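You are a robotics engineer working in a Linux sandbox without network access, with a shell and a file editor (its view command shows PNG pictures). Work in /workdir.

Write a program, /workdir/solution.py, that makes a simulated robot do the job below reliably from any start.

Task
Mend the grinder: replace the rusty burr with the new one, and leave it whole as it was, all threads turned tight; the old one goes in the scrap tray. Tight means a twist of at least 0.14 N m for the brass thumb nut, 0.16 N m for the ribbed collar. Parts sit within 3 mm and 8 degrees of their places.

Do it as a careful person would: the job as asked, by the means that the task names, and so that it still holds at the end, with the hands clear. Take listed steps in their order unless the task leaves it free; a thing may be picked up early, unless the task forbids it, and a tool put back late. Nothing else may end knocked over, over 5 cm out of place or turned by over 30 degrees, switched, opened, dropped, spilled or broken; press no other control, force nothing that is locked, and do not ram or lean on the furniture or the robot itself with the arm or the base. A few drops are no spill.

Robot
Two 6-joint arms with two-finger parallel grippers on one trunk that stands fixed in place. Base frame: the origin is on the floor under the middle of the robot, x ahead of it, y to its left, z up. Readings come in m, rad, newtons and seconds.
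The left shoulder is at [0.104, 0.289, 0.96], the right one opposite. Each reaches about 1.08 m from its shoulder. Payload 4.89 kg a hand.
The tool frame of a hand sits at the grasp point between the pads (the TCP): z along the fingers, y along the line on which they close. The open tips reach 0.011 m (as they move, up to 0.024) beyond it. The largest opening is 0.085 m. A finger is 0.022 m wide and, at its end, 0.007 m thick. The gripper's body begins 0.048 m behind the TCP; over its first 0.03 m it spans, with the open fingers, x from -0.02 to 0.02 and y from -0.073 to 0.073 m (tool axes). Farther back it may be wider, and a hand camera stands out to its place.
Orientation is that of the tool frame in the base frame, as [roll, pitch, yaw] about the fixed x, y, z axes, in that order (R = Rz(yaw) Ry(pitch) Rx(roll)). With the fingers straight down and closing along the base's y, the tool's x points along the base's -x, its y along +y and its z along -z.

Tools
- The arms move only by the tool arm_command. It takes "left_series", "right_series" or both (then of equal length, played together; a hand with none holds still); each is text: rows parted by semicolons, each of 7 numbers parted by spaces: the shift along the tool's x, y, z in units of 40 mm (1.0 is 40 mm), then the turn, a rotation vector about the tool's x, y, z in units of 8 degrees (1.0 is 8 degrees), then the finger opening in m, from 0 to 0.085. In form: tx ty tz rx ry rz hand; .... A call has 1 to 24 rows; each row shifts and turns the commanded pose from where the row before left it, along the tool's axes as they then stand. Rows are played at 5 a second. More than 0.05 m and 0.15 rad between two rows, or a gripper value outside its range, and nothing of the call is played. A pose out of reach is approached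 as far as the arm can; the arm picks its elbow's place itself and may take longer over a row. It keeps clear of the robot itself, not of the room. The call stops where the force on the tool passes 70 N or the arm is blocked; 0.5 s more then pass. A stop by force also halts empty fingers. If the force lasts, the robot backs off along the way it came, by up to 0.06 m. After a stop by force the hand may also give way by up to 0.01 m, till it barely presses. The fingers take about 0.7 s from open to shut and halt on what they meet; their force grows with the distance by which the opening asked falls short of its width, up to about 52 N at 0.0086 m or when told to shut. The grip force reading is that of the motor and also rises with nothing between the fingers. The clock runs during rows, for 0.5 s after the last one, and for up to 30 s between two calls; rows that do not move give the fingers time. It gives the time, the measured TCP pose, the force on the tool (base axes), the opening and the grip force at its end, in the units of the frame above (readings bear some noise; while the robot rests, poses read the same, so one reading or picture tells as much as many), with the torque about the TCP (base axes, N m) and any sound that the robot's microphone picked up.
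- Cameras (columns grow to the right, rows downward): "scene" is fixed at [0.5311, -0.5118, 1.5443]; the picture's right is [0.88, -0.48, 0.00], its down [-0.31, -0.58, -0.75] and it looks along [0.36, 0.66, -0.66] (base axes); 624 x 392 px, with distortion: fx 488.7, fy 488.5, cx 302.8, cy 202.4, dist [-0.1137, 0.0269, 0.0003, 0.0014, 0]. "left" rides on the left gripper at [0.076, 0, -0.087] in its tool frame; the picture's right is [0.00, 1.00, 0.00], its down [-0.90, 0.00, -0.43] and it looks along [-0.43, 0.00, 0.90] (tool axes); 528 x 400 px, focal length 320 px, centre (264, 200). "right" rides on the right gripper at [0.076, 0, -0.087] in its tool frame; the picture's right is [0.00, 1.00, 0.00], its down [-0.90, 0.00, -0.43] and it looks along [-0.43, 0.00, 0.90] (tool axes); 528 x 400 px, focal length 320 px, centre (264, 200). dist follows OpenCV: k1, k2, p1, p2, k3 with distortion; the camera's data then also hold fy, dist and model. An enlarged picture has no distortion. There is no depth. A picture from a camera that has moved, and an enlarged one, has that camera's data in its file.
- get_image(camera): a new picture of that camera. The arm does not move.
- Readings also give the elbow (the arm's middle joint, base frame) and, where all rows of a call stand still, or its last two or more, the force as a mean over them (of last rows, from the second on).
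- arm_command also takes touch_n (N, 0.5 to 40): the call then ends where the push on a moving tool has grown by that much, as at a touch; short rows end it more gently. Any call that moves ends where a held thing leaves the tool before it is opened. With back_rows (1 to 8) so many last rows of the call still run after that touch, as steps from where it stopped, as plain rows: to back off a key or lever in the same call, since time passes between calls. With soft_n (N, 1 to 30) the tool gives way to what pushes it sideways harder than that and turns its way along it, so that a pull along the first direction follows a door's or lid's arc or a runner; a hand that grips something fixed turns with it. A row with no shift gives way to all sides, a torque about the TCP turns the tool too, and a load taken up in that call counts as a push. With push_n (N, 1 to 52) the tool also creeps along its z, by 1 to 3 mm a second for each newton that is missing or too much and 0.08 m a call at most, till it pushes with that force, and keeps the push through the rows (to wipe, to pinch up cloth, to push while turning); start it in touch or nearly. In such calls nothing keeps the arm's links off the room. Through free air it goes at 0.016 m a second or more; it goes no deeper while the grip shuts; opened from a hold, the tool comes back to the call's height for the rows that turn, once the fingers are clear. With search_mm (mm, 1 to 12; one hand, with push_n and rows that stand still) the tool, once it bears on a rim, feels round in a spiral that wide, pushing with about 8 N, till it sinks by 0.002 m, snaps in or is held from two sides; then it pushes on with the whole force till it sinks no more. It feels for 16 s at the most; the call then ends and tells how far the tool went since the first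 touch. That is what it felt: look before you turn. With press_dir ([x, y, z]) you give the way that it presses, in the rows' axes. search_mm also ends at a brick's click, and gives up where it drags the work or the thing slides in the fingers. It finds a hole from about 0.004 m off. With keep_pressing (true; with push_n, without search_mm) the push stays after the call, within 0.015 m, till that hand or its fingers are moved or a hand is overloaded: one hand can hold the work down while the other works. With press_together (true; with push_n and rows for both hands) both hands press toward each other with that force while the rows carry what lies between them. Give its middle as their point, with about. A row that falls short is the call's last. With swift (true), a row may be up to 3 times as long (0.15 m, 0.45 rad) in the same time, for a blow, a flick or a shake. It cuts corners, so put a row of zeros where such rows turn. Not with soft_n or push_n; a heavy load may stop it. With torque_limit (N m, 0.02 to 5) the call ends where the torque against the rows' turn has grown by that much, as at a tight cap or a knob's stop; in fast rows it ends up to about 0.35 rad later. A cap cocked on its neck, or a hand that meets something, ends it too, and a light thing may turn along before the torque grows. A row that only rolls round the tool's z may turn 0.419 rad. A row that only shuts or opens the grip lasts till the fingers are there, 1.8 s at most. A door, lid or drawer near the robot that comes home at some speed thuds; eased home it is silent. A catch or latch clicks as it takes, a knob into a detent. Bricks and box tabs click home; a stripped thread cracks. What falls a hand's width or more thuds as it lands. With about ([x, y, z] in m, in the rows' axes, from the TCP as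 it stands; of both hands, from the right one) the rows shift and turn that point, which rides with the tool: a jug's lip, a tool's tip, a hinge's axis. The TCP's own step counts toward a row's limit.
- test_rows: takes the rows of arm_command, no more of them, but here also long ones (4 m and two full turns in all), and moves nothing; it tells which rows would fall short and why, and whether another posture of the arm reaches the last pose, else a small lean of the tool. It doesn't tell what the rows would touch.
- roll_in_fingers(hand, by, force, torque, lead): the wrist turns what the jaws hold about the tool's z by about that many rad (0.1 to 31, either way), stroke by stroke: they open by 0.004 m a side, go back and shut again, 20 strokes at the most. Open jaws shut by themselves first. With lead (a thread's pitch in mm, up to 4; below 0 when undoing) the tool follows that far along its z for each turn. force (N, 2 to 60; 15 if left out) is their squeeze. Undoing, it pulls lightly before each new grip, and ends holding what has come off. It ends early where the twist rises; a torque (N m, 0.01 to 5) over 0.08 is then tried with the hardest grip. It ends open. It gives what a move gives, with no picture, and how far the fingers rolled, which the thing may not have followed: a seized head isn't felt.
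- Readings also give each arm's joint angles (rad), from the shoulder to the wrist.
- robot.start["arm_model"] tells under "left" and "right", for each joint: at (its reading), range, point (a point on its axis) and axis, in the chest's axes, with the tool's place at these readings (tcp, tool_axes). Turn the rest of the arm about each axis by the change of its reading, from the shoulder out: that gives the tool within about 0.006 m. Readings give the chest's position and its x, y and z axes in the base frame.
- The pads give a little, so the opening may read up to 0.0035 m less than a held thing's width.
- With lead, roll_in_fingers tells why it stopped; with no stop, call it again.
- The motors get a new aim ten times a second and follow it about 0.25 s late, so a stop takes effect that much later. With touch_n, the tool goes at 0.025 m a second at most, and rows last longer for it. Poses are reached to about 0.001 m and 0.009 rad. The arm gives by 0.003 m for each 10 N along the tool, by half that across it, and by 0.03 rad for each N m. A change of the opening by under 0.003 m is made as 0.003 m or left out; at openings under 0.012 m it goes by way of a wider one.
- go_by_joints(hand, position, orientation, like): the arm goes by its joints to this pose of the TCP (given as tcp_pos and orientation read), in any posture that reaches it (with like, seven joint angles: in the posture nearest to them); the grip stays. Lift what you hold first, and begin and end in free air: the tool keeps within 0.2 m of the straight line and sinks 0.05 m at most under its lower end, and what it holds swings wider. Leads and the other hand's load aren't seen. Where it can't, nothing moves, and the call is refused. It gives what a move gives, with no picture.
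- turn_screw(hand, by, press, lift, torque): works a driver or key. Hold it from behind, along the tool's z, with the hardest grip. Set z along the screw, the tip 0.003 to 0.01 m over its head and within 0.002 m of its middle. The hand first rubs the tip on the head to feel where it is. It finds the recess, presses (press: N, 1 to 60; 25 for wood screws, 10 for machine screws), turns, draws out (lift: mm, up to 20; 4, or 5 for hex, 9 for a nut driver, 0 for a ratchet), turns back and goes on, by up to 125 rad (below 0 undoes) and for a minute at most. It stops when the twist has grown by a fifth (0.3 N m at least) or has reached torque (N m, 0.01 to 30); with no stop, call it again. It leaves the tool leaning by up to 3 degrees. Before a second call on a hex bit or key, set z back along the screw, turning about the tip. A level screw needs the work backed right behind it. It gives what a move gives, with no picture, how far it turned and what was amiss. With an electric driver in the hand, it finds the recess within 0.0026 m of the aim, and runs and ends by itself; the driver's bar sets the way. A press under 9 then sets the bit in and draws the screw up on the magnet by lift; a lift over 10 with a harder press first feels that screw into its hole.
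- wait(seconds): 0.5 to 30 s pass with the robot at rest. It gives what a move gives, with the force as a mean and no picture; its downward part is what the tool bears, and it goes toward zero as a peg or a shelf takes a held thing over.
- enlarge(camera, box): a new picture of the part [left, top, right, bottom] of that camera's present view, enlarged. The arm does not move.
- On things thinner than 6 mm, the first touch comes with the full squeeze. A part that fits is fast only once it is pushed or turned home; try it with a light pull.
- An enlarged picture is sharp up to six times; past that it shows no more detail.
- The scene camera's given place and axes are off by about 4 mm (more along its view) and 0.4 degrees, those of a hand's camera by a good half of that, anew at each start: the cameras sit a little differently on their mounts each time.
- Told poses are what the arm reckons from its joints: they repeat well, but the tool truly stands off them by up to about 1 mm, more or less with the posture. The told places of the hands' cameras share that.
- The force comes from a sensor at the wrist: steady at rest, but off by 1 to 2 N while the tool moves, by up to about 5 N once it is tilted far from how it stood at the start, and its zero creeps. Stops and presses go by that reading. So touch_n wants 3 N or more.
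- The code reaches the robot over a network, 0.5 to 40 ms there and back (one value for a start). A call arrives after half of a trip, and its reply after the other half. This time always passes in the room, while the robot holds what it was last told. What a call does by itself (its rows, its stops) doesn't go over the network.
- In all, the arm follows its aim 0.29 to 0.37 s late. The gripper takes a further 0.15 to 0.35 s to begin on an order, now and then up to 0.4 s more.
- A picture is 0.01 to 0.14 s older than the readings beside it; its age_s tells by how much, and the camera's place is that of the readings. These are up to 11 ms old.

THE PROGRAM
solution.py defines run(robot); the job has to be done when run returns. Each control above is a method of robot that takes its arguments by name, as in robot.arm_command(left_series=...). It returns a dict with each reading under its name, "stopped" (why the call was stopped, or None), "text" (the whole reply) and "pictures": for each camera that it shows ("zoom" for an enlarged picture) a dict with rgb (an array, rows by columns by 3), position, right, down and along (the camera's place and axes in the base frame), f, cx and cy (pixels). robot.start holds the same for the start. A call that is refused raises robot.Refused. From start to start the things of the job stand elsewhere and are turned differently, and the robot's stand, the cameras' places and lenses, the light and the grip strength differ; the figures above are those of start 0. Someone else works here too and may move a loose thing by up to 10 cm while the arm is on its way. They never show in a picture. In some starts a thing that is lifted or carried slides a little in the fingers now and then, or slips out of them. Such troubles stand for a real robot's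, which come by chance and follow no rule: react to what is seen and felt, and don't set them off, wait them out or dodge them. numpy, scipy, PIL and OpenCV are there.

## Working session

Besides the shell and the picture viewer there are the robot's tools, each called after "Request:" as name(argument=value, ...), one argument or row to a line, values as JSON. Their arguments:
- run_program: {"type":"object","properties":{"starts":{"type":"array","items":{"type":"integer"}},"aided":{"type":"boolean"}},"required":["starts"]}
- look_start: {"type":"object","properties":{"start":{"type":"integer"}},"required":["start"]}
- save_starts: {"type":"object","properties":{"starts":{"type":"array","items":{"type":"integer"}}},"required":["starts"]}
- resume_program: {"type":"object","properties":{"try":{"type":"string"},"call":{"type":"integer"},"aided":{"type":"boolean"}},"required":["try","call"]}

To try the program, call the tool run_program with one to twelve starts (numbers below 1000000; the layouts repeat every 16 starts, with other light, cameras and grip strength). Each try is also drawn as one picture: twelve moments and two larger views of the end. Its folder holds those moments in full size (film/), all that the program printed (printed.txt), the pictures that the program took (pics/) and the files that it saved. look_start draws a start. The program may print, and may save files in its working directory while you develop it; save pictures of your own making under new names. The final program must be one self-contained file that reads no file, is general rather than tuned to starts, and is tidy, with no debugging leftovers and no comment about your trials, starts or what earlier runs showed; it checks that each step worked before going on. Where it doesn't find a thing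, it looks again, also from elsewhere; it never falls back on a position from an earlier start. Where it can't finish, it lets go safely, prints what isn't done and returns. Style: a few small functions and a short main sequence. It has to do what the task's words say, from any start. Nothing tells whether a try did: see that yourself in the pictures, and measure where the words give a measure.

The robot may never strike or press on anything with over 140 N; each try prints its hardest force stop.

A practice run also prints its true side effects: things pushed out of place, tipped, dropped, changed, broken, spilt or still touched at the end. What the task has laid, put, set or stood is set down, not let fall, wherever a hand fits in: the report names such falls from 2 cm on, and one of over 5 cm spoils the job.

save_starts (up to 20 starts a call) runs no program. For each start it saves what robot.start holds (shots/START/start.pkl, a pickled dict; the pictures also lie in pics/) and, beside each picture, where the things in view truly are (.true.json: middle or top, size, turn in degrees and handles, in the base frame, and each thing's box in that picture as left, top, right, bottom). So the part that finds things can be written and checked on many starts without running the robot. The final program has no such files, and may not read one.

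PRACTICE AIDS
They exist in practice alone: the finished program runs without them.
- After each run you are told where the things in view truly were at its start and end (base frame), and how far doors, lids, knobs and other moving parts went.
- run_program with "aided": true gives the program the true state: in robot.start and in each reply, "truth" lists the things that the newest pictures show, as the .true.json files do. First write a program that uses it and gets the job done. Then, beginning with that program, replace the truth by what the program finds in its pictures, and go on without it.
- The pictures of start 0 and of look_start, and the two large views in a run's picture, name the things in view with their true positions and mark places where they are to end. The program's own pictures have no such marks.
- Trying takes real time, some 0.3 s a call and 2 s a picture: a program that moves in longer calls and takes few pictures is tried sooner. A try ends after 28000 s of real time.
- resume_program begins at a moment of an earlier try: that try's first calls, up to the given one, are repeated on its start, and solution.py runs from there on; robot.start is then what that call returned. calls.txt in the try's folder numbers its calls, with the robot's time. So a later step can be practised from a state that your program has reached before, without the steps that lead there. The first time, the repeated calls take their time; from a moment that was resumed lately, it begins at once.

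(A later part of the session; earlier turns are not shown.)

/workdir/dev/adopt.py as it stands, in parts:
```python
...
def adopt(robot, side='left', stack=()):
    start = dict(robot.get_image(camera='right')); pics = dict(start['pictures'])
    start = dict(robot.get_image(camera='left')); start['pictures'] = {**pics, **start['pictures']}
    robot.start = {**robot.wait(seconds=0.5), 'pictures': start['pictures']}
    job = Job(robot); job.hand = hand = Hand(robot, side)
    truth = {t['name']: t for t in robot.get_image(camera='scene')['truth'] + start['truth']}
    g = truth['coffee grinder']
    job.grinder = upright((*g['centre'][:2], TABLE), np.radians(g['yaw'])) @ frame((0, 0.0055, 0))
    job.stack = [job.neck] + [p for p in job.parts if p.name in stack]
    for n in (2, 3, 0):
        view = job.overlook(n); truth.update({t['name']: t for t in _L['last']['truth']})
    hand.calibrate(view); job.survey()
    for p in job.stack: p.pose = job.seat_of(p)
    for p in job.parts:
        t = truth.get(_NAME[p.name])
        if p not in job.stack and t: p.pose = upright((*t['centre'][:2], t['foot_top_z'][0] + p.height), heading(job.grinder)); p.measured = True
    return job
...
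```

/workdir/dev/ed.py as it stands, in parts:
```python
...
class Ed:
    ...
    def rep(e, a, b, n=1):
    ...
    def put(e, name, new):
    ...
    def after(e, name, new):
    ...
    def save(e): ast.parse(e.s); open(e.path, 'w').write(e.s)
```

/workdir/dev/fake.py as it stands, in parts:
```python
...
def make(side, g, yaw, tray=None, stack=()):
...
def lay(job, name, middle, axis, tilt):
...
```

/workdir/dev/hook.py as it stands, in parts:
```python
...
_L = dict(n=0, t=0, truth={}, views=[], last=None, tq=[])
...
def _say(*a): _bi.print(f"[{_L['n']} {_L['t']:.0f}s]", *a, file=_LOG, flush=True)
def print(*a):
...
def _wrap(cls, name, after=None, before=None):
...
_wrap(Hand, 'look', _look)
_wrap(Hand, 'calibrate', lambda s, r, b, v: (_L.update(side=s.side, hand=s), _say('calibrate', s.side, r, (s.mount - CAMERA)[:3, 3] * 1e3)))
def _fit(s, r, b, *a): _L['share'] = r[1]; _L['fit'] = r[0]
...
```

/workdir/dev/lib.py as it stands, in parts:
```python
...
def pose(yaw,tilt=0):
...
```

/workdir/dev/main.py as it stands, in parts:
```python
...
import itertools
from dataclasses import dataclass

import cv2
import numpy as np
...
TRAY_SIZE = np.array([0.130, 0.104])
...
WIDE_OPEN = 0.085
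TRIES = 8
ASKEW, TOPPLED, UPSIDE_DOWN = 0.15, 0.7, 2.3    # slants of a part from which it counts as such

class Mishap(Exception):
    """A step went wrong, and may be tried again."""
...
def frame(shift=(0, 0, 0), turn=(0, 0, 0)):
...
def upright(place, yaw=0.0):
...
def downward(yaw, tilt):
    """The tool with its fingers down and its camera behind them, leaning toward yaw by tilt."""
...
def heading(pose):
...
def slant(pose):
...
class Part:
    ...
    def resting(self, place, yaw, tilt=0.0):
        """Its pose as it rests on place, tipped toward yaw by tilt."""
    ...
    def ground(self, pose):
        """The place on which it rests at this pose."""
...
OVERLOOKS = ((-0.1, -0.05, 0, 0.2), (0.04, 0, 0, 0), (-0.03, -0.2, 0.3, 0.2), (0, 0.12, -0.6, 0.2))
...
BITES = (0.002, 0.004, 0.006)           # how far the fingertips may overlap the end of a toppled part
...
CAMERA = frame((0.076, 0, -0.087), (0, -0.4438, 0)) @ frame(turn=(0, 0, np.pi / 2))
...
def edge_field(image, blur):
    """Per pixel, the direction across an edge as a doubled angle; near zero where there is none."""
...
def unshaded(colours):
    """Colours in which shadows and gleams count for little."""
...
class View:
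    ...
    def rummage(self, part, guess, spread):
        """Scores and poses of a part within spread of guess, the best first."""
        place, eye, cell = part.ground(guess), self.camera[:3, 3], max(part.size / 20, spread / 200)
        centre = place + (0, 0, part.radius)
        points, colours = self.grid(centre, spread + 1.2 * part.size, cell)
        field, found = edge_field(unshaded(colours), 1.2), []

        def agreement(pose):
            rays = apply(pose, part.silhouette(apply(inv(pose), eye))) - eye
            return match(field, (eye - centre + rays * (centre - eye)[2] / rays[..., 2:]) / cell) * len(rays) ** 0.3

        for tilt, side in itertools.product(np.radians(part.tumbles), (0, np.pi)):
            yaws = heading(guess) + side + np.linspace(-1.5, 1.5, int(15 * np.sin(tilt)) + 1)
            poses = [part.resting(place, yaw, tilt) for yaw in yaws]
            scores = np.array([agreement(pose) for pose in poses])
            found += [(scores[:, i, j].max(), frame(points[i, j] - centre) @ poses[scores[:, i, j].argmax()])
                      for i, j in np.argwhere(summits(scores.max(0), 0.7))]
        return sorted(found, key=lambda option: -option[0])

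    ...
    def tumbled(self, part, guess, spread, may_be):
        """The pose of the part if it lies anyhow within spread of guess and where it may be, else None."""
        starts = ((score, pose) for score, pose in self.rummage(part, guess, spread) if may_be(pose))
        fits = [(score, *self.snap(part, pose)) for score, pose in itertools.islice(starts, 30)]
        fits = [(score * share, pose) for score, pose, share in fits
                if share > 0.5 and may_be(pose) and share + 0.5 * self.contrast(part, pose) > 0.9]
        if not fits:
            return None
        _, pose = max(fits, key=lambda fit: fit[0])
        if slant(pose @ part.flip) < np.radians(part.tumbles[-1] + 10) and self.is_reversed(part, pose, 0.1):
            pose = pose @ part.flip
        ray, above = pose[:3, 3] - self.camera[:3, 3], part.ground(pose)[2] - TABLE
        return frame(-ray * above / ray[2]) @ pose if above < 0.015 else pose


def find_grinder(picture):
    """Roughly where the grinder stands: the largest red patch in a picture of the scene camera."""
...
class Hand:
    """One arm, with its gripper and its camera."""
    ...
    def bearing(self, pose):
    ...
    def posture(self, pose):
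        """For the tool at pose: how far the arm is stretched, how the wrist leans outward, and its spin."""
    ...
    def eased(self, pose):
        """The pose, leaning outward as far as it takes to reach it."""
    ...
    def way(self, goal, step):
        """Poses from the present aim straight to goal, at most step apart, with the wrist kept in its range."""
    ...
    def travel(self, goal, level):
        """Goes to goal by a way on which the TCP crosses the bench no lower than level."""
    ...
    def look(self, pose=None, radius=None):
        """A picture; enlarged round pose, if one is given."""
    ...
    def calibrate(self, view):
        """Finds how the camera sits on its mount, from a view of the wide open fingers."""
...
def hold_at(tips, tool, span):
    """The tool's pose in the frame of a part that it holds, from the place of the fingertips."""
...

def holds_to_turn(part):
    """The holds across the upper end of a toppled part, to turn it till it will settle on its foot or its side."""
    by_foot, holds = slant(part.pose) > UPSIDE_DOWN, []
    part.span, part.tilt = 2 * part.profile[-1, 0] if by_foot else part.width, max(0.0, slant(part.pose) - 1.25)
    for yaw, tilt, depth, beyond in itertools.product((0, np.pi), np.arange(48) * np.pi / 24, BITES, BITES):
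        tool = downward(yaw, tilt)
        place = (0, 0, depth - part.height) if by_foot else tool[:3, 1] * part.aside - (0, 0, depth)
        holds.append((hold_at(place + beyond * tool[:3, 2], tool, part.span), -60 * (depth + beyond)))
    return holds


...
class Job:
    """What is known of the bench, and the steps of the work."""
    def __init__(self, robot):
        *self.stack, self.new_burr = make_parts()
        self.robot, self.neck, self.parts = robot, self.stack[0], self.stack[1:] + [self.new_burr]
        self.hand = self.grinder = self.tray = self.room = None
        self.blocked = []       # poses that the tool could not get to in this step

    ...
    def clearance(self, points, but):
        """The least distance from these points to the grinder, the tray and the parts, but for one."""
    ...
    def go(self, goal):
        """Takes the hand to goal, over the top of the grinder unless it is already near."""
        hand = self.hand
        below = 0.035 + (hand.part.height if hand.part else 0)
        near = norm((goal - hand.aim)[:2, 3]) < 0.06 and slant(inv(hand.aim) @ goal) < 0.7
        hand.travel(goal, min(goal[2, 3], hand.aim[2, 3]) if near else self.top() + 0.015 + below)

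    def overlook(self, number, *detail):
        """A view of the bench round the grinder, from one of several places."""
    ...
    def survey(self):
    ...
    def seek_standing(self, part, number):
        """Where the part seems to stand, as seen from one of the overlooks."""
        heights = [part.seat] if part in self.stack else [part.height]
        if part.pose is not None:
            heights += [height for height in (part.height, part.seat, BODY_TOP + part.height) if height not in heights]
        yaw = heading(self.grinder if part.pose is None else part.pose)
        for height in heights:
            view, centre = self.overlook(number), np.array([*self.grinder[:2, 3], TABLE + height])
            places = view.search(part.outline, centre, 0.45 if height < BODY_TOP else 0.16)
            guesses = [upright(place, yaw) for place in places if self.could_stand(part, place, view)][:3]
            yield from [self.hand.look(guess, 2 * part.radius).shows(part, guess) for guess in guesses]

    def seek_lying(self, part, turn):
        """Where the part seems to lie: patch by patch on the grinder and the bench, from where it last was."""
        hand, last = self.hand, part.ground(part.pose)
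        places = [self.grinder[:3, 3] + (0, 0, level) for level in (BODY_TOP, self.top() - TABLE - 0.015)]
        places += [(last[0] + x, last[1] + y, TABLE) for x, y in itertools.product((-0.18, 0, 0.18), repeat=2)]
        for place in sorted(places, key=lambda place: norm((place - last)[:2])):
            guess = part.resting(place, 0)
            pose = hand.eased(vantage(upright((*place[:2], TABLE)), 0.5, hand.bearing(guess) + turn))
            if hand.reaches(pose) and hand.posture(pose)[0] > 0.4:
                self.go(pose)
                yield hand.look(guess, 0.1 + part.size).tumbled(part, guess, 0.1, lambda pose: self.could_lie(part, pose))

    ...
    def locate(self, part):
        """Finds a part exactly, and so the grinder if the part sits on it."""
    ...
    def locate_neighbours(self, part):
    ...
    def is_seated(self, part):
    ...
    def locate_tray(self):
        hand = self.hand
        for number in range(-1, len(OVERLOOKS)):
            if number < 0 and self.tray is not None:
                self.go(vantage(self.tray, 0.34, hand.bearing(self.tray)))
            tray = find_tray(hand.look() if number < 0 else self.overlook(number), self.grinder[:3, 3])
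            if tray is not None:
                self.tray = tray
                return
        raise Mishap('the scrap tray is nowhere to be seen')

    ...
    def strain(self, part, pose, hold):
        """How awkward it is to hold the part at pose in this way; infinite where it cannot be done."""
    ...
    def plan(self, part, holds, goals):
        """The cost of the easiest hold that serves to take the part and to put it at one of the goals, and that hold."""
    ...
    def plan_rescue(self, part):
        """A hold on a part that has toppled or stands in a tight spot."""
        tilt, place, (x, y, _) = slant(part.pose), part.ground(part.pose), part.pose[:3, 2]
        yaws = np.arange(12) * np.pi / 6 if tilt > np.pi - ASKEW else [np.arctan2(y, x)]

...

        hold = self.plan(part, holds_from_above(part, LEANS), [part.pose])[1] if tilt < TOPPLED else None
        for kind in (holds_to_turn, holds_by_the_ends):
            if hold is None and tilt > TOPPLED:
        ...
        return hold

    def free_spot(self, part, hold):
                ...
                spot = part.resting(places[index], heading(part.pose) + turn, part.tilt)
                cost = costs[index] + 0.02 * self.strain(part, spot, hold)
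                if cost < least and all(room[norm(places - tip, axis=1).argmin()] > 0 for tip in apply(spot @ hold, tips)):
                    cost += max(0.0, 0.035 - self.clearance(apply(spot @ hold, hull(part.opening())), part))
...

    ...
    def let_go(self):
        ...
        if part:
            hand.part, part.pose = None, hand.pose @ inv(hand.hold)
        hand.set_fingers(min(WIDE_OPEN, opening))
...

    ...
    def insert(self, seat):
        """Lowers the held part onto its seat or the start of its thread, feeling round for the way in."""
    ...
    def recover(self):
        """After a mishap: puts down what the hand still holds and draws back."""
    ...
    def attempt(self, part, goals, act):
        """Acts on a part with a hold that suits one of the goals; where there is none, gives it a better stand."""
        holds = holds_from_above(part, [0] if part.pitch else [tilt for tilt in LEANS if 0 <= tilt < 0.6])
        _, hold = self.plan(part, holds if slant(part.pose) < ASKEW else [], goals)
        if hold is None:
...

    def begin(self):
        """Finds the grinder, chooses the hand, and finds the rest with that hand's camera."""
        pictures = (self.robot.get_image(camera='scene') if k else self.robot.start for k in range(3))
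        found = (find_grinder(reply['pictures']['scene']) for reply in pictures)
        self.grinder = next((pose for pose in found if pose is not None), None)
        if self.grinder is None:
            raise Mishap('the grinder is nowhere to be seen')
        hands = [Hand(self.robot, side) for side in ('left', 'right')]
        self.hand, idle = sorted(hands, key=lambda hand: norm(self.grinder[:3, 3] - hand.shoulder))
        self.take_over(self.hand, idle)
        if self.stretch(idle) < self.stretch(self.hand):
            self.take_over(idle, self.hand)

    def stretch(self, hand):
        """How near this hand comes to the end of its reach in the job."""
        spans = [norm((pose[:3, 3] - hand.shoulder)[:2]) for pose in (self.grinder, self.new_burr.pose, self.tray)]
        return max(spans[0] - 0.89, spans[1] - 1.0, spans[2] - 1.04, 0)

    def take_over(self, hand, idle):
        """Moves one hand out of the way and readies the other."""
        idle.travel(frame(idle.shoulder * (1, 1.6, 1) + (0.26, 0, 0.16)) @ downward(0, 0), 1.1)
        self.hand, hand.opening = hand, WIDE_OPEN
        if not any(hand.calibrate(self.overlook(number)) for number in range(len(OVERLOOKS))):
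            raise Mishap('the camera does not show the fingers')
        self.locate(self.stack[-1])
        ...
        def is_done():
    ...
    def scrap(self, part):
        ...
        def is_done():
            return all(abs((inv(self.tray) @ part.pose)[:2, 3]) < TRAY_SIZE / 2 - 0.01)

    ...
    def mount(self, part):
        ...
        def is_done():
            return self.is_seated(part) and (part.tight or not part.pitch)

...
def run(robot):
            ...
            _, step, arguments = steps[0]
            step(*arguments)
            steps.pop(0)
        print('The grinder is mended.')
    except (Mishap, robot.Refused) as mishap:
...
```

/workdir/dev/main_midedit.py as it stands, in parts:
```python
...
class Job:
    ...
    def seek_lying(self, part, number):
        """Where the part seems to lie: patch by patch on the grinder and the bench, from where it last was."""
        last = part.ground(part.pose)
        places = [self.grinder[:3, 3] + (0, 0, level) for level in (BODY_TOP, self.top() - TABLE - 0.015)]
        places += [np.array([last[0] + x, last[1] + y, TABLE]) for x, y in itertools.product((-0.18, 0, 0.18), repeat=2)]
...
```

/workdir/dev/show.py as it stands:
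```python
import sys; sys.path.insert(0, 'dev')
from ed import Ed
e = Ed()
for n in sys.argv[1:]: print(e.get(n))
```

```bash
cd /workdir; cat > /tmp/e.py <<'EOF'
import sys; sys.path.insert(0, 'dev')
from ed import Ed
e = Ed()
e.rep("edge_field(unshaded(colours), 1.2)", "edge_field(2 * unshaded(colours), 0.9)")
e.rep("""        fits = [(score * share, pose) for score, pose, share in fits
                if share > 0.5 and may_be(pose)""", """        least = 0.5 if spread > 0.05 else 0.57
        fits = [(score * share, pose) for score, pose, share in fits
                if share > least and may_be(pose)""")
# relocation without righting
e.put('holds_to_turn', '''
def holds_across(part, turn):
    """The holds across the upper end of a toppled part, which is to be turned so far toward upright."""
    by_foot, holds = slant(part.pose) > UPSIDE_DOWN, []
    part.span, part.tilt = 2 * part.profile[-1, 0] if by_foot else part.width, max(0.0, slant(part.pose) - turn)
    for yaw, tilt, depth, beyond in itertools.product((0, np.pi), np.arange(48) * np.pi / 24, BITES, BITES):
        tool = downward(yaw, tilt)
        place = (0, 0, depth - part.height) if by_foot else tool[:3, 1] * part.aside - (0, 0, depth)
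        holds.append((hold_at(place + beyond * tool[:3, 2], tool, part.span), -60 * (depth + beyond)))
    return holds
''')
e.rep("for kind in (holds_to_turn, holds_by_the_ends):", "for kind in (partial(holds_across, turn=RIGHTING), partial(holds_across, turn=0), holds_by_the_ends):")
e.rep("from dataclasses import dataclass\n", "from dataclasses import dataclass\nfrom functools import partial\n")
e.rep("LEANS = ", "RIGHTING = 1.25         # a part that is turned by this much settles on its next face\nLEANS = ")
e.rep("""                cost = costs[index] + 0.02 * self.strain(part, spot, hold)
""", """                lengthwise = np.sin(part.tilt) * abs(np.cos(heading(spot) - self.hand.bearing(spot)))
                cost = costs[index] + 0.02 * self.strain(part, spot, hold) + 0.03 * lengthwise
""")
# fallen is cleared by a proper set-down
e.rep("hand.part, part.pose = None, hand.pose @ inv(hand.hold)", "hand.part, part.pose, part.fallen = None, hand.pose @ inv(hand.hold), part.tilt > 0")
e.rep("return all(abs((inv(self.tray) @ part.pose)[:2, 3]) < TRAY_SIZE / 2 - 0.01)", "return all(abs((inv(self.tray) @ part.pose)[:2, 3]) < TRAY_SIZE / 2 - 0.01) and not part.fallen")
e.rep("return self.is_seated(part) and (part.tight or not part.pitch)", "return self.is_seated(part) and (part.tight if part.pitch else not part.fallen)")
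# both hands
e.rep("""        self.hand = self.grinder = self.tray = self.room = None
""", """        self.hands = [Hand(robot, 'left'), Hand(robot, 'right')]        # the first does the work
        self.hand = self.grinder = self.tray = self.room = None
""")
e.after('Hand.bearing', '''
    def distance(self, pose):
        return norm((pose[:3, 3] - self.shoulder)[:2])
''')
e.put('Job.take_over', '')
e.after('Job.overlook', '''
    def take_over(self, hand):
        """Readies one hand, and moves the other out of its way."""
        if hand is not self.hand:
            idle = self.hands[hand is self.hands[0]]
            idle.travel(frame(idle.shoulder * (1, 1.6, 1) + (0.26, 0, 0.16)) @ downward(0, 0), 1.1)
            self.hand = hand
        if hand.mount is CAMERA and not any(hand.calibrate(self.overlook(k)) for k in range(len(OVERLOOKS))):
            raise Mishap('the camera does not show the fingers')
''')
e.rep("""        hand = self.hand
        near, ray = (0.17""", """        if not self.hand.part:
            self.take_over(min(self.hands, key=lambda hand: max(FAR, hand.distance(guess))))
        hand = self.hand
        near, ray = (0.17""")
e.rep("TRIES = 8\n", "FAR = 1.02              # from a shoulder: a part that lies farther off is fetched by the other hand\nTRIES = 10\n")
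e.put('Job.begin', '''
    def begin(self):
        """Finds the grinder, chooses the hand, and finds the rest with that hand's camera."""
        pictures = (self.robot.get_image(camera='scene') if k else self.robot.start for k in range(3))
        found = (find_grinder(reply['pictures']['scene']) for reply in pictures)
        self.grinder = next((pose for pose in found if pose is not None), None)
        if self.grinder is None:
            raise Mishap('the grinder is nowhere to be seen')
        self.hands.sort(key=lambda hand: hand.distance(self.grinder))
        self.look_round()
        if self.stretch(self.hands[1]) < self.stretch(self.hands[0]):
            self.hands.reverse()
            self.look_round()

    def look_round(self):
        lid = self.stack[-1]
        lid.measured = False
        self.take_over(self.hands[0])
        self.locate(lid)
        self.survey()
        if self.tray is None:
            self.locate_tray()
        self.locate(self.new_burr)
''')
e.put('Job.stretch', '''
    def stretch(self, hand):
        """How near this hand comes to the end of its reach in the job."""
        grinder, burr, tray = (hand.distance(pose) for pose in (self.grinder, self.new_burr.pose, self.tray))
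        return max(grinder - 0.89, burr - 1.0, tray - 1.04, 0)
''')
e.rep("_, hold = self.plan(part, holds if slant(part.pose) < ASKEW else [], goals)", "_, hold = self.plan(part, holds if slant(part.pose) < ASKEW and self.hand is self.hands[0] else [], goals)")
e.rep("""            step(*arguments)
""", """            step(*arguments)
            job.take_over(job.hands[0])
""")
e.save()
EOF
python3 /tmp/e.py; python3 dev/show.py Job.repeat Job.attempt Job.locate Job.stand_clear run; grep -E "DROP|!!|=====" runs/039_start0/log.txt | head -30 | cut -c1-150; grep -E "DROP|!!" runs/039_start[37]/log.txt | head -16 | cut -c1-150
```

```text
    def repeat(self, part, is_done, goals, act):
        """Acts on a part till a look at it shows that the step is done."""
        self.blocked = []
        for _ in range(TRIES):
            try:
                self.locate(part)
                if is_done():
                    return
                self.attempt(part, goals(), act)
            except Mishap as mishap:
                print(mishap)
                self.recover()
                if self.blocked:
                    self.locate_neighbours(part)
        self.locate(part)
        if not is_done():
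            raise Mishap(f'giving up on the {part.name}')
    def attempt(self, part, goals, act):
        """Acts on a part with a hold that suits one of the goals; where there is none, gives it a better stand."""
        holds = holds_from_above(part, [0] if part.pitch else [tilt for tilt in LEANS if 0 <= tilt < 0.6])
        _, hold = self.plan(part, holds if slant(part.pose) < ASKEW and self.hand is self.hands[0] else [], goals)
        if hold is None:
            self.survey()
            self.set_aside(part, self.plan_rescue(part))
        else:
            act(hold)
    def locate(self, part):
        """Finds a part exactly, and so the grinder if the part sits on it."""
        guesses = (guess for guess in self.sightings(part) if guess is not None)
        looks = (self.inspect(part, guess) for guess in guesses for turn in (0, 0.4) if self.approach(part, guess, turn))
        pose = next((pose for pose in looks if pose is not None), None)
        if pose is None:
            raise Mishap(f'the {part.name} is nowhere to be seen')
        part.pose = pose if slant(pose) > 0.07 else upright(pose[:3, 3], heading(pose))
        if not part.measured and abs(pose[2, 3] - TABLE - part.seat) < 0.005:
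            part.seat, part.measured = pose[2, 3] - TABLE, True
        if self.is_seated(part):
            self.grinder = upright((*pose[:2, 3], TABLE), heading(self.grinder))
            self.stack = [other for other in self.stack if other is not part] + [part]
            for other in self.stack[:-1]:
                other.pose = self.seat_of(other)
        elif part in self.stack and not self.is_over_seat(part):
            self.stack.remove(part)
    def stand_clear(self):
        if self.hand:
            if self.hand.part:
                self.recover()
            self.go(frame(self.hand.shoulder * (1, 0.8, 1) + (0.4, 0, 0.15)) @ downward(0, 0))
def run(robot):
    job = Job(robot)
    old_burr, *others = job.stack[1:]
    steps = [('find the things', job.begin, ())]
    steps += [(f'take off the {part.name}', job.put_aside, (part,)) for part in others[::-1]]
    steps += [('scrap the rusty burr', job.scrap, (old_burr,))]
    steps += [(f'fit the {part.name}', job.mount, (part,)) for part in [job.new_burr, *others]]
    steps += [('check the scrap tray', job.scrap, (old_burr,))]
    try:
        while steps:
            _, step, arguments = steps[0]
            step(*arguments)
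            job.take_over(job.hands[0])
            steps.pop(0)
        print('The grinder is mended.')
    except (Mishap, robot.Refused) as mishap:
        print(f'Stopped: {mishap}. Not done: ' + ', '.join(name for name, _, _ in steps))
    try:
        job.stand_clear()
    except (Mishap, robot.Refused) as mishap:
        print(f'The hand is not drawn back: {mishap}')
[20 21s] ===== put_aside lid
[40 48s] ===== put_aside hopper
[61 79s] ===== put_aside collar
[75 216s] INJECTED DROP collar [0.8951, 0.1973, 0.9659]
[75 216s] !! the collar slipped out of the fingers
[106 270s] ===== put_aside ring burr
[127 302s] ===== put_aside thumb nut
[143 530s] INJECTED DROP thumb nut [0.9335, 0.4411, 0.9396]
[143 530s] !! the thumb nut slipped out of the fingers
[159 548s] ===== scrap rusty burr
[173 570s] INJECTED DROP rusty burr [0.8632, -0.0153, 0.8619]
[173 570s] !! the rusty burr slipped out of the fingers
[177 574s] ===== mount new burr
[200 609s] ===== mount thumb nut
[209 623s] INJECTED DROP thumb nut [0.9209, 0.3008, 0.949]
[209 623s] !! the thumb nut slipped out of the fingers
[248 839s] ===== mount ring burr
[268 868s] ===== mount collar
[293 995s] ===== mount hopper
[307 1015s] INJECTED DROP hopper [0.9205, 0.2276, 0.9578]
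[307 1015s] !! the hopper slipped out of the fingers
[321 1028s] ===== mount lid
[330 1043s] INJECTED DROP lid [0.8451, 0.2127, 1.012]
[330 1043s] !! the lid slipped out of the fingers
[438 1191s] !! the fingers did not close on the lid
[540 1327s] !! the fingers did not close on the lid
[554 1353s] !! the fingers did not close on the lid
[613 1425s] !! the fingers cannot get at the lid
[717 1559s] !! the fingers met something on their way to the lid
[870 1766s] !! the fingers did not close on the lid
runs/039_start3/log.txt:[53 68s] INJECTED DROP hopper [0.6269, 0.1715, 0.999]
runs/039_start3/log.txt:[53 68s] !! the hopper slipped out of the fingers
runs/039_start3/log.txt:[209 257s] !! the hopper is nowhere to be seen
runs/039_start3/log.txt:[361 439s] !! the hopper is nowhere to be seen
runs/039_start3/log.txt:[513 624s] !! the hopper is nowhere to be seen
runs/039_start3/log.txt:[665 809s] !! the hopper is nowhere to be seen
runs/039_start3/log.txt:[822 996s] !! the hopper is nowhere to be seen
runs/039_start3/log.txt:[980 1184s] !! the hopper is nowhere to be seen
runs/039_start3/log.txt:[1141 1375s] !! the hopper is nowhere to be seen
runs/039_start3/log.txt:[1279 1534s] !! Stopped: giving up on the hopper. Not done: take off the hopper, take off the collar, take off the ring burr, 
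runs/039_start7/log.txt:[33 43s] INJECTED DROP lid [0.6776, 0.1747, 0.7994]
runs/039_start7/log.txt:[33 43s] !! the lid slipped out of the fingers
runs/039_start7/log.txt:[118 479s] INJECTED DROP thumb nut [0.8268, 0.4776, 0.9406]
runs/039_start7/log.txt:[118 479s] !! the thumb nut slipped out of the fingers
runs/039_start7/log.txt:[161 534s] !! the fingers met something on their way to the new burr
runs/039_start7/log.txt:[188 567s] INJECTED DROP new burr [0.6417, -0.0448, 0.9273]
```

```bash
cd /workdir; cat > /tmp/e.py <<'EOF'
import sys; sys.path.insert(0, 'dev')
from ed import Ed
e = Ed()
e.after('Mishap', '''
class Lost(Mishap):
    """A thing was not found, wherever it was looked for."""
''')
e.rep("raise Mishap(f'the {part.name} is nowhere to be seen')", "raise Lost(f'the {part.name} is nowhere to be seen')")
e.rep("raise Mishap('the scrap tray is nowhere to be seen')", "raise Lost('the scrap tray is nowhere to be seen')")
e.rep("raise Mishap('the grinder is nowhere to be seen')", "raise Lost('the grinder is nowhere to be seen')")
e.after('Job.take_over', '''
    def hand_for(self, pose):
        """Readies the working hand, or the other one if the pose lies far out on its side."""
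        if not self.hand.part:
            self.take_over(min(self.hands, key=lambda hand: max(FAR, hand.distance(pose))))
        return self.hand
''')
e.rep("""        if not self.hand.part:
            self.take_over(min(self.hands, key=lambda hand: max(FAR, hand.distance(guess))))
        hand = self.hand
""", """        hand = self.hand_for(guess)
""")
e.rep("""            view, centre = self.overlook(number), np""", """            hand = self.hand_for(self.grinder)
            view, centre = self.overlook(number), np""")
e.rep("yield from [self.hand.look(guess, 2 * part.radius)", "yield from [hand.look(guess, 2 * part.radius)")
e.rep("        hand, last = self.hand, part.ground(part.pose)\n", "        last = part.ground(part.pose)\n")
e.rep("""            guess = part.resting(place, 0)
            pose = hand.eased(""", """            guess, hand = part.resting(place, 0), self.hand_for(self.grinder)
            pose = hand.eased(""")
e.put('Job.repeat', '''
    def repeat(self, part, is_done, goals, act):
        """Acts on a part till a look at it shows that the step is done."""
        self.blocked, searches = [], 0
        for left in range(TRIES, -1, -1):
            try:
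                self.locate(part)
                if is_done():
                    return
                if left:
                    self.attempt(part, goals(), act)
            except Mishap as mishap:
                print(mishap)
                self.recover()
                searches += isinstance(mishap, Lost)
                if searches == SEARCHES:
                    break
                if self.blocked:
                    self.locate_neighbours(part)
        raise Mishap(f'giving up on the {part.name}')
''')
e.rep("TRIES = 10\n", "TRIES, SEARCHES = 10, 3     # for one step\n")
e.save()
h = Ed('dev/hook.py')
h.rep("_wrap(Hand, 'calibrate', lambda s, r, b, v: (_L.update(side=s.side, hand=s), _say(", "_wrap(Job, 'take_over', lambda s, r, b, hand: (_L.update(side=hand.side, hand=hand), b is hand or _say('HAND', hand.side)), lambda s, hand: s.hand)\n_wrap(Hand, 'calibrate', lambda s, r, b, v: (_L.update(side=s.side, hand=s), _say(")
h.save()
a = Ed('dev/adopt.py')
a.rep("job = Job(robot); job.hand = hand = Hand(robot, side)", "job = Job(robot); job.hands.sort(key=lambda h: h.side != side); job.hand = hand = job.hands[0]")
a.save()
EOF
python3 /tmp/e.py; grep -n "hands\[hand is" dev/main.py; python3 - <<'EOF'
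import sys; sys.path.insert(0, 'dev')
from fake import *
import time
job = make('left', (0.817, 0.1249), -120.6); p = lay(job, 'new burr', (0.845, 0.062, 0.8466), -20, 101.4); hand = job.hand
t=time.time(); h = job.plan_rescue(p); print(np.degrees(p.tilt), p.span, hand.posture(p.pose @ h), time.time()-t)
# how often is there a hold, for a part lying anywhere on the open bench?
rng = np.random.default_rng(0)
for name, z, tilt in (('new burr', 0.7516, 101), ('thumb nut', 0.7505, 90), ('collar', 0.7687, 90), ('ring burr', 0.7604, 90), ('hopper', 0.7755, 63), ('thumb nut', 0.747, 180)):
    out = []
    for k in range(14):
        job = make('left', (0.83, 0.2), -100)
        while True:
            xy = rng.uniform((0.6, -0.1), (1.0, 0.55))
            if job.clearance(np.array([[*xy, 0.75]]), None) > 0.03 and job.hand.distance(upright((*xy, 0))) < 1.02: break
        p = lay(job, name, (*xy, z), rng.uniform(-180, 180), tilt)
        try: h = job.plan_rescue(p); out.append('R' if p.tilt < np.radians(tilt) - 0.5 else 'e' if p.span == p.height else 'm')
        except Mishap: out.append('-(%.2f)' % job.hand.distance(p.pose))
    print(name, tilt, ' '.join(out))
EOF
```

```text
696:            idle = self.hands[hand is self.hands[0]]
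101.4 0.017 (np.float64(0.7580706036053753), np.float64(0.06264792151800772), np.float64(0.07648464996804917)) 0.33598947525024414
new burr 101 R R R m -(1.01) R R m m R R R -(0.84) -(0.98)
thumb nut 90 R R m R R m R R R R R R R m
collar 90 R R R e R R m R R R e R R -(0.89)
ring burr 90 R R m R R R -(0.92) -(0.99) R e R R R R
hopper 63 m R R R R R R R -(0.88) R R R R R
thumb nut 180 R R R -(0.92) R R R R R R R R R R
```

```bash
cd /workdir; cp dev/main.py dev/main_040.py; cat dev/main.py dev/hook.py dev/inject.py > solution.py
```

```text
(no output)
```

Request:
run_program(
  starts=[1,2,5,4,6,8],
  aided=true,
)

```text
start 1: the program ran to its end; ended at 806 s after 579 calls; force stops 0; side effects: cg ring on the floor; picture: runs/040_start1/film.png
truly, at the start (base frame, m): coffee grinder middle [0.848, 0.271, 0.808], turned -83.0 degrees; new burr middle [0.803, 0.032, 0.755], turned 155.0 degrees; bean hopper middle [0.853, 0.271, 0.899], turned -83.0 degrees; hopper lid middle [0.853, 0.271, 0.941], turned -83.0 degrees; ribbed collar middle [0.853, 0.271, 0.857], turned -83.0 degrees; scrap top [0.913, 0.081, 0.744], turned -109.0 degrees; yellow plug middle [0.836, 0.565, 0.746], turned -90.0 degrees; yellow plug middle [0.836, 0.605, 0.746], turned -90.0 degrees
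truly, at the end (base frame, m): coffee grinder middle [0.848, 0.271, 0.808], turned -83.0 degrees; new burr middle [0.803, 0.032, 0.755], turned 155.0 degrees; bean hopper middle [0.711, 0.281, 0.775], turned -84.0 degrees; hopper lid middle [0.733, 0.152, 0.754], turned -15.0 degrees; brass thumb nut middle [0.853, 0.271, 0.872], turned -83.0 degrees; ribbed collar middle [0.752, 0.522, 0.758], turned -48.0 degrees; rusty burr middle [0.853, 0.271, 0.85], turned -83.0 degrees; scrap top [0.913, 0.081, 0.744], turned -109.0 degrees
truly, parts that move: spares box lid flap turns from 90 (shut) to 0 (open) degrees: 0 at the start, 0 to 0 on the way, 0 at the end; spares box lid turns from 90 (shut) to 0 (open) degrees: 0 at the start, 0 to 0 on the way, 0 at the end; spares box left lid wing turns from 90 (shut) to 0 (open) degrees: 0 at the start, 0 to 0 on the way, 0 at the end; spares box right lid wing turns from 90 (shut) to 0 (open) degrees: 0 at the start, 0 to 0 on the way, 0 at the end
1 drops 1 slips [254] the ring burr is nowhere to be seen | [420] the ring burr is nowhere to be seen | [576] the ring burr is nowhere to be seen | [578] Stopped: giving up on the ring burr. Not done: take off the ring burr,

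start 2: the program ran to its end; ended at 869 s after 382 calls; force stops 0; side effects: none; picture: runs/040_start2/film.png
truly, at the start (base frame, m): coffee grinder middle [0.798, 0.004, 0.808], turned -94.0 degrees; new burr middle [0.957, -0.079, 0.755], turned 21.0 degrees; bean hopper middle [0.803, 0.004, 0.899], turned -94.0 degrees; hopper lid middle [0.803, 0.004, 0.941], turned -94.0 degrees; ribbed collar middle [0.803, 0.004, 0.857], turned -94.0 degrees; scrap top [0.94, -0.2, 0.744], turned -90.0 degrees; yellow carton middle [0.765, -0.345, 0.749], turned -86.0 degrees; green tape roll middle [0.847, -0.345, 0.749], turned -90.0 degrees; spares box left lid wing middle [0.78, -0.557, 0.741], turned to 0.0 degrees (shut 90.0, open 0.0)
truly, at the end (base frame, m): coffee grinder middle [0.798, 0.004, 0.808], turned -94.0 degrees; new burr middle [0.803, 0.004, 0.85], turned -5.0 degrees; ring burr middle [0.842, -0.237, 0.752], turned -129.0 degrees; bean hopper middle [0.752, 0.134, 0.775], turned -96.0 degrees; hopper lid middle [0.794, -0.145, 0.754], turned -25.0 degrees; brass thumb nut middle [0.873, -0.107, 0.75], turned 4.0 degrees; ribbed collar middle [0.754, -0.256, 0.758], turned -94.0 degrees; rusty burr middle [0.938, -0.202, 0.759], turned -89.0 degrees; scrap top [0.94, -0.2, 0.744], turned -90.0 degrees
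truly, parts that move: spares box left lid wing turns from 90 (shut) to 0 (open) degrees: 0 at the start, 0 to 0 on the way, 0 at the end; spares box lid flap turns from 90 (shut) to 0 (open) degrees: 0 at the start, 0 to 0 on the way, 0 at the end; spares box lid turns from 90 (shut) to 0 (open) degrees: 0 at the start, 0 to 0 on the way, 0 at the end
3 drops 3 slips [380] Stopped: giving up on the thumb nut. Not done: fit the thumb nut, fit

start 5: the program ran to its end; ended at 1080 s after 512 calls; force stops 0; side effects: cg worn was dropped, not set down; picture: runs/040_start5/film.png
truly, at the start (base frame, m): coffee grinder middle [0.813, 0.127, 0.808], turned -120.0 degrees; new burr middle [0.894, -0.015, 0.755], turned 9.0 degrees; bean hopper middle [0.817, 0.124, 0.899], turned -120.0 degrees; hopper lid middle [0.817, 0.124, 0.941], turned -120.0 degrees; ribbed collar middle [0.817, 0.124, 0.857], turned -120.0 degrees; scrap top [0.808, -0.121, 0.744], turned 104.0 degrees
truly, at the end (base frame, m): coffee grinder middle [0.813, 0.127, 0.808], turned -120.0 degrees; new burr middle [0.894, -0.015, 0.755], turned 9.0 degrees; hopper lid middle [0.727, 0.014, 0.754], turned -52.0 degrees; brass thumb nut middle [0.946, 0.255, 0.747], turned -121.0 degrees; rusty burr middle [0.819, 0.034, 0.755], turned 75.0 degrees; scrap top [0.808, -0.121, 0.744], turned 104.0 degrees
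truly, parts that move: spares box lid flap turns from 90 (shut) to 0 (open) degrees: 0 at the start, 0 to 0 on the way, 0 at the end; spares box left lid wing turns from 90 (shut) to 0 (open) degrees: 0 at the start, 0 to 0 on the way, 0 at the end; spares box lid turns from 90 (shut) to 0 (open) degrees: 0 at the start, 0 to 0 on the way, 0 at the end; spares box right lid wing turns from 90 (shut) to 0 (open) degrees: 0 at the start, 0 to 0 on the way, 0 at the end
2 drops 3 slips [123] the fingers did not close on the collar | [160] stopped in row 7 (left hand): the arm was blocked (forearm on somethin | [166] stopped in row 7 (left hand): the arm was blocked (forearm on somethin | ... | [504] the fingers did not close on the rusty burr | [510] Stopped: giving up on the rusty burr. Not done: scrap the rusty burr,

start 4: the program ran to its end; ended at 1488 s after 740 calls; force stops 0; side effects: none; picture: runs/040_start4/film.png
truly, at the start (base frame, m): coffee grinder middle [0.876, 0.076, 0.808], turned -107.0 degrees; new burr middle [0.721, -0.055, 0.755], turned -44.0 degrees; bean hopper middle [0.881, 0.075, 0.899], turned -107.0 degrees; hopper lid middle [0.881, 0.075, 0.941], turned -107.0 degrees; ribbed collar middle [0.881, 0.075, 0.857], turned -107.0 degrees; scrap top [0.841, -0.179, 0.744], turned -156.0 degrees
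truly, at the end (base frame, m): coffee grinder middle [0.876, 0.076, 0.808], turned -107.0 degrees; ring burr middle [0.881, 0.075, 0.847], turned -108.0 degrees; bean hopper middle [0.845, -0.411, 0.775], turned -56.0 degrees; hopper lid middle [0.731, 0.115, 0.754], turned -107.0 degrees; brass thumb nut middle [0.881, 0.075, 0.872], turned -128.0 degrees; ribbed collar middle [0.881, 0.075, 0.858], turned -105.0 degrees; rusty burr middle [0.837, -0.182, 0.759], turned -113.0 degrees; scrap top [0.841, -0.179, 0.744], turned -156.0 degrees
truly, parts that move: spares box lid flap turns from 90 (shut) to 0 (open) degrees: 0 at the start, 0 to 0 on the way, 0 at the end; spares box left lid wing turns from 90 (shut) to 0 (open) degrees: 0 at the start, 0 to 0 on the way, 0 at the end; spares box lid turns from 90 (shut) to 0 (open) degrees: 0 at the start, 0 to 0 on the way, 0 at the end
5 drops 5 slips [455] the hopper is nowhere to be seen | [596] the hopper is nowhere to be seen | [737] the hopper is nowhere to be seen | [739] Stopped: giving up on the hopper. Not done: fit the hopper, fit the li

start 6: the program ran to its end; ended at 796 s after 387 calls; force stops 0; side effects: none; picture: runs/040_start6/film.png
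truly, at the start (base frame, m): coffee grinder middle [0.725, 0.242, 0.808], turned -137.0 degrees; new burr middle [0.581, 0.049, 0.755], turned 144.0 degrees; bean hopper middle [0.728, 0.238, 0.899], turned -137.0 degrees; hopper lid middle [0.728, 0.238, 0.941], turned -137.0 degrees; ribbed collar middle [0.728, 0.238, 0.857], turned -137.0 degrees; scrap top [0.79, 0.0, 0.744], turned -90.0 degrees; yellow plug middle [0.736, 0.565, 0.746], turned -90.0 degrees; yellow carton middle [0.615, -0.145, 0.749], turned -86.0 degrees; yellow plug middle [0.736, 0.605, 0.746], turned -90.0 degrees; purple plug middle [0.736, 0.64, 0.746], turned -90.0 degrees
truly, at the end (base frame, m): coffee grinder middle [0.725, 0.242, 0.808], turned -137.0 degrees; new burr middle [0.622, 0.209, 0.752], turned 20.0 degrees; ring burr middle [0.911, 0.336, 0.752], turned -139.0 degrees; bean hopper middle [0.618, 0.327, 0.775], turned -137.0 degrees; hopper lid middle [0.588, 0.161, 0.754], turned 73.0 degrees; brass thumb nut middle [0.878, 0.118, 0.747], turned -103.0 degrees; ribbed collar middle [0.668, -0.002, 0.758], turned 14.0 degrees; rusty burr middle [0.787, 0.001, 0.759], turned -135.0 degrees; scrap top [0.79, 0.0, 0.744], turned -90.0 degrees
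truly, parts that move: spares box lid flap turns from 90 (shut) to 0 (open) degrees: 0 at the start, 0 to 0 on the way, 0 at the end; spares box left lid wing turns from 90 (shut) to 0 (open) degrees: 0 at the start, 0 to 0 on the way, 0 at the end; spares box lid turns from 90 (shut) to 0 (open) degrees: 0 at the start, 0 to 0 on the way, 0 at the end; spares box right lid wing turns from 90 (shut) to 0 (open) degrees: 0 at the start, 0 to 0 on the way, 0 at the end
5 drops 5 slips [316] the fingers cannot get at the new burr | [324] the fingers cannot get at the new burr | [332] the fingers cannot get at the new burr | ... | [380] the fingers cannot get at the new burr | [385] Stopped: giving up on the new burr. Not done: fit the new burr, fit th

start 8: the program ran to its end; ended at 1249 s after 488 calls; force stops 0; side effects: none; picture: runs/040_start8/film.png
truly, at the start (base frame, m): coffee grinder middle [0.909, 0.181, 0.808], turned -139.0 degrees; new burr middle [0.765, 0.08, 0.755], turned 9.0 degrees; bean hopper middle [0.912, 0.177, 0.899], turned -139.0 degrees; hopper lid middle [0.912, 0.177, 0.941], turned -139.0 degrees; ribbed collar middle [0.912, 0.177, 0.857], turned -139.0 degrees; scrap top [0.864, -0.084, 0.744], turned -152.0 degrees; yellow plug middle [0.836, 0.465, 0.746], turned -90.0 degrees; yellow plug middle [0.836, 0.505, 0.746], turned -90.0 degrees; purple plug middle [0.836, 0.54, 0.746], turned -90.0 degrees
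truly, at the end (base frame, m): coffee grinder middle [0.909, 0.18, 0.808], turned -138.0 degrees; bean hopper middle [0.912, 0.177, 0.899], turned -3.0 degrees; hopper lid middle [0.912, 0.177, 0.941], turned -139.0 degrees; ribbed collar middle [0.912, 0.176, 0.858], turned 178.0 degrees; rusty burr middle [0.866, -0.084, 0.759], turned -152.0 degrees; scrap top [0.864, -0.084, 0.744], turned -152.0 degrees
truly, parts that move: spares box lid flap turns from 90 (shut) to 0 (open) degrees: 0 at the start, 0 to 0 on the way, 0 at the end; spares box lid turns from 90 (shut) to 0 (open) degrees: 0 at the start, 0 to 0 on the way, 0 at the end; spares box right lid wing turns from 90 (shut) to 0 (open) degrees: 0 at the start, 0 to 0 on the way, 0 at the end
5 drops 5 slips [486] The grinder is mended.
```

```bash
cd /workdir; F='DROP|!!|rescue|HAND|=====|located|took|lower'; echo '#### 2'; grep -E "$F" runs/040_start2/log.txt | awk '/mount thumb/{p=1} p' | head -34 | cut -c1-170 | sed 's/vs expected \[[^]]*\]//'; echo '#### 5'; grep -E "$F|tumbled" runs/040_start5/log.txt | awk '/put_aside collar/{p=1} p' | head -64 | cut -c1-210 | sed 's/vs expected \[[^]]*\]//'
```

```text
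#### 2
[191 559s] ===== mount thumb nut
[194 564s] located thumb nut [712.97 -85.88 754.83] sl 0.3 share 0.99  err [-0.03  0.12  0.83] yaw -59.2 true -60.0 tilt 0  G -94.8
[197 571s]   took thumb nut tilt 0 op 0.0204 ff 37.9
[200 577s] INJECTED DROP thumb nut [0.8184, 0.0129, 0.9612]
[200 577s] !! the thumb nut slipped out of the fingers
[230 602s] located thumb nut [837.88  21.76 847.17] sl 90.3 share 0.78  err [-0.44 -0.25  1.21] yaw 25.5 true -64.0 tilt 90  G -94.8
[232 605s]   rescue thumb nut slant 90 -> 90 span 20.5 tool tilt 15 in part 105 spin -0.08
[236 613s]   took thumb nut tilt 15 op 0.0204 ff 37.6
[241 622s]   lower gap 1.7 F [0.8, -0.5, 1.1]
[245 627s] located thumb nut [871.74 -87.89 751.44] sl 86.1 share 0.78  err [-0.51  0.17  0.96] yaw 96.2 true 4.0 tilt 90  G -94.2
[248 632s]   rescue thumb nut slant 86 -> 86 span 20.5 tool tilt 11 in part 98 spin -1.51
[252 642s]   took thumb nut tilt 11 op 0.0204 ff 37.5
[257 650s]   lower gap -0.0 F [0.7, 0.5, 1.1]
[261 654s] located thumb nut [712.   -98.64 750.51] sl 90.0 share 0.86  err [0.69 0.39 0.51] yaw 95.6 true 6.0 tilt 90  G -94.0
[265 660s]   rescue thumb nut slant 90 -> 90 span 20.5 tool tilt 8 in part 98 spin -1.45
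[269 670s]   took thumb nut tilt 8 op 0.0204 ff 37.9
[274 678s]   lower gap -0.1 F [1.0, 1.4, 1.1]
[278 683s] located thumb nut [ 881.95 -100.09  750.78] sl 88.9 share 0.94  err [-0.25 -0.04  0.64] yaw 96.5 true 6.0 tilt 90  G -94.0
[282 689s]   rescue thumb nut slant 89 -> 89 span 20.5 tool tilt 9 in part 98 spin -1.52
[286 699s]   took thumb nut tilt 9 op 0.0204 ff 37.4
[291 708s]   lower gap -0.8 F [0.8, 0.2, 1.1]
[295 712s] located thumb nut [ 713.14 -101.15  750.51] sl 90.0 share 0.85  err [ 0.96 -0.1   0.5 ] yaw 96.8 true 7.0 tilt 90  G -94.0
[299 717s]   rescue thumb nut slant 90 -> 90 span 20.5 tool tilt 8 in part 98 spin -1.47
[303 727s]   took thumb nut tilt 8 op 0.0201 ff 37.7
[308 736s]   lower gap -0.6 F [1.3, 0.2, 1.1]
[312 742s] located thumb nut [ 871.86 -100.91  750.45] sl 95.7 share 0.74  err [-0.49 -0.85  1.15] yaw 95.3 true 7.0 tilt 90  G -94.0
[316 748s]   rescue thumb nut slant 96 -> 96 span 20.5 tool tilt 9 in part 105 spin -1.50
[320 759s]   took thumb nut tilt 9 op 0.0204 ff 38.2
[325 767s]   lower gap 0.1 F [0.2, 0.2, 1.5]
[329 771s] located thumb nut [712.38 -97.75 750.51] sl 89.9 share 0.82  err [-0.02  0.27  0.51] yaw 94.9 true 5.0 tilt 90  G -94.0
[333 776s]   rescue thumb nut slant 90 -> 90 span 20.5 tool tilt 8 in part 98 spin -1.44
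[337 786s]   took thumb nut tilt 8 op 0.0201 ff 37.9
[342 794s]   lower gap -0.2 F [0.6, 0.8, 0.1]
[346 800s] located thumb nut [871.77 -99.03 750.49] sl 92.0 share 0.81  err [ 0.26 -0.01  0.73] yaw 94.0 true 5.0 tilt 90  G -94.2
#### 5
[58 75s] ===== put_aside collar
[64 83s] located collar [816.58 125.19 876.39] sl 0.2 share 0.75  err [-0.42  1.19  0.39] yaw -120.8 true -120.0 tilt 0 SEATED G -120.8
[70 198s]   took collar tilt 1 op 0.0581 ff 37.4
[73 203s] INJECTED DROP collar [0.7881, 0.2617, 0.9662]
[73 203s] !! the collar slipped out of the fingers
[98 223s]     tumbled 0.1 collar [833.03 220.77 768.83] tilt 90 axis -176 share 0.69
[100 226s]     tumbled 0.015 collar [834.65 220.82 768.77] tilt 90 axis -175 share 0.62
[100 226s] located collar [816.22 219.3  768.83] sl 89.8 share 0.62  err [-0.35  0.82 -0.23] yaw -175.3 true -85.0 tilt 90  G -120.8
[102 229s]   rescue collar slant 90 -> 90 span 37.0 tool tilt 26 in part 90 spin 1.55
[106 238s]   took collar tilt 26 op 0.0364 ff 37.3
[111 248s]   lower gap 0.0 F [-1.6, -1.3, 1.4]
[115 252s]     tumbled 0.015 collar [999.12 234.46 768.8 ] tilt 90 axis -106 share 0.81
[115 252s] located collar [993.88 216.72 768.7 ] sl 90.3 share 0.81  err [-0.88  0.46 -0.2 ] yaw -106.4 true -16.0 tilt 90  G -120.8
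[119 258s]   rescue collar slant 90 -> 90 span 37.0 tool tilt 26 in part 90 spin 0.24
[123 268s] !! the fingers did not close on the collar
[127 271s]     not tumbled collar [993.88 216.72 768.7 ]
[129 273s]     not tumbled collar [993.88 216.72 768.7 ]
[148 287s]     tumbled 0.1 collar [923.64 230.36 768.82] tilt 90 axis 134 share 0.71
[150 290s]     tumbled 0.015 collar [924.28 230.65 769.14] tilt 89 axis -46 share 0.77
[150 290s] located collar [937.09 217.32 769.59] sl 88.6 share 0.77  err [-0.72  0.65  0.14] yaw 134.0 true 44.0 tilt 90  G -120.6
[153 294s]   rescue collar slant 89 -> 17 span 56.0 tool tilt 9 in part 97 spin -2.39
[157 306s]   took collar tilt 9 op 0.0575 ff 37.8
[160 314s] !! stopped in row 7 (left hand): the arm was blocked (forearm on something outside); the commanded pose is now the measured one
[166 332s] !! stopped in row 7 (left hand): the arm was blocked (forearm on something outside); the commanded pose is now the measured one
[174 351s]   lower gap -0.5 F [-3.2, -2.0, -1.4]
[180 360s]     tumbled 0.015 collar [588.25 374.38 759.46] tilt 2 axis 168 share 0.74
[181 360s] located collar [588.47 374.42 777.58] sl 0.2 share 0.79  err [-0.53  0.42  0.58] yaw -132.6 true 77.0 tilt 0  G -120.6
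[181 360s] ===== put_aside ring burr
[187 369s] located ring burr [817.28 124.8  859.28] sl 0.2 share 0.79  err [ 0.28  0.8  -0.72] yaw -120.7 true -120.0 tilt 0 SEATED G -120.6
[191 377s]   took ring burr tilt 0 op 0.0408 ff 37.4
[198 387s]   lower gap -0.9 F [0.1, -0.7, 0.8]
[202 391s] located ring burr [777.18 404.01 764.44] sl 0.3 share 0.94  err [ 0.18  0.01 -0.56] yaw 94.4 true -86.0 tilt 0  G -120.6
[202 391s] ===== put_aside thumb nut
[208 400s] located thumb nut [817.08 125.15 878.68] sl 0.5 share 0.93  err [ 0.08  1.15 -0.32] yaw -120.6 true -120.0 tilt 0 SEATED G -120.6
[215 611s]   took thumb nut tilt 0 op 0.0207 ff 37.8
[222 623s]   lower gap -1.5 F [-0.3, -0.1, 2.0]
[226 626s] located thumb nut [946.13 255.43 753.38] sl 0.3 share 0.99  err [ 0.13  0.43 -0.62] yaw -120.3 true -121.0 tilt 0  G -120.6
[226 626s] ===== scrap rusty burr
[231 632s] located rusty burr [816.96 124.8  864.85] sl 0.2 share 0.87  err [-0.04  0.8  -0.15] yaw 149.9 true -120.0 tilt 0 SEATED G -120.6
[235 640s]   took rusty burr tilt 5 op 0.0177 ff 37.9
[237 643s] !! the rusty burr slipped out of the fingers
[268 672s]     tumbled 0.1 rusty burr [ 876.84 -230.66  756.14] tilt 79 axis -96 share 0.61
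[271 684s] HAND right
[274 688s]     not tumbled rusty burr [ 875.27 -245.29  759.04]
[276 691s]     not tumbled rusty burr [ 875.27 -245.29  759.04]
[278 698s] HAND left
[280 702s]     tumbled 0.1 rusty burr [816.44  35.86 758.55] tilt 65 axis 147 share 0.52
[282 706s]     not tumbled rusty burr [805.02  43.26 764.85]
[284 708s]     not tumbled rusty burr [805.02  43.26 764.85]
[296 731s]     tumbled 0.1 rusty burr [1063.63    0.43  751.38] tilt 100 axis 70 share 0.50
[299 737s]     not tumbled rusty burr [1068.67   14.29  748.65]
[301 739s]     not tumbled rusty burr [1068.67   14.29  748.65]
[319 749s]     tumbled 0.1 rusty burr [815.98  32.72 758.77] tilt 64 axis -148 share 0.47
[322 754s]     not tumbled rusty burr [804.54  25.7  765.47]
[324 758s]     not tumbled rusty burr [804.54  25.7  765.47]
[328 766s]     tumbled 0.1 rusty burr [1035.42 -122.41  759.55] tilt 56 axis -5 share 0.62
[329 772s] HAND right
[332 780s]     not tumbled rusty burr [1047.86 -123.48  767.86]
[334 783s]     not tumbled rusty burr [1047.86 -123.48  767.86]
[336 790s] HAND left
[338 796s]     tumbled 0.1 rusty burr [ 875.67 -259.18  753.59] tilt 90 axis 84 share 0.57
[339 803s] HAND right
[342 808s]     tumbled 0.015 rusty burr [ 877.44 -258.52  752.97] tilt 92 axis 84 share 0.60
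[342 808s] located rusty burr [ 878.93 -243.6   752.45] sl 92.0 share 0.60  err [  58.44 -292.52   -2.03] yaw 84.3 true 75.0 tilt 180  G -120.6
```

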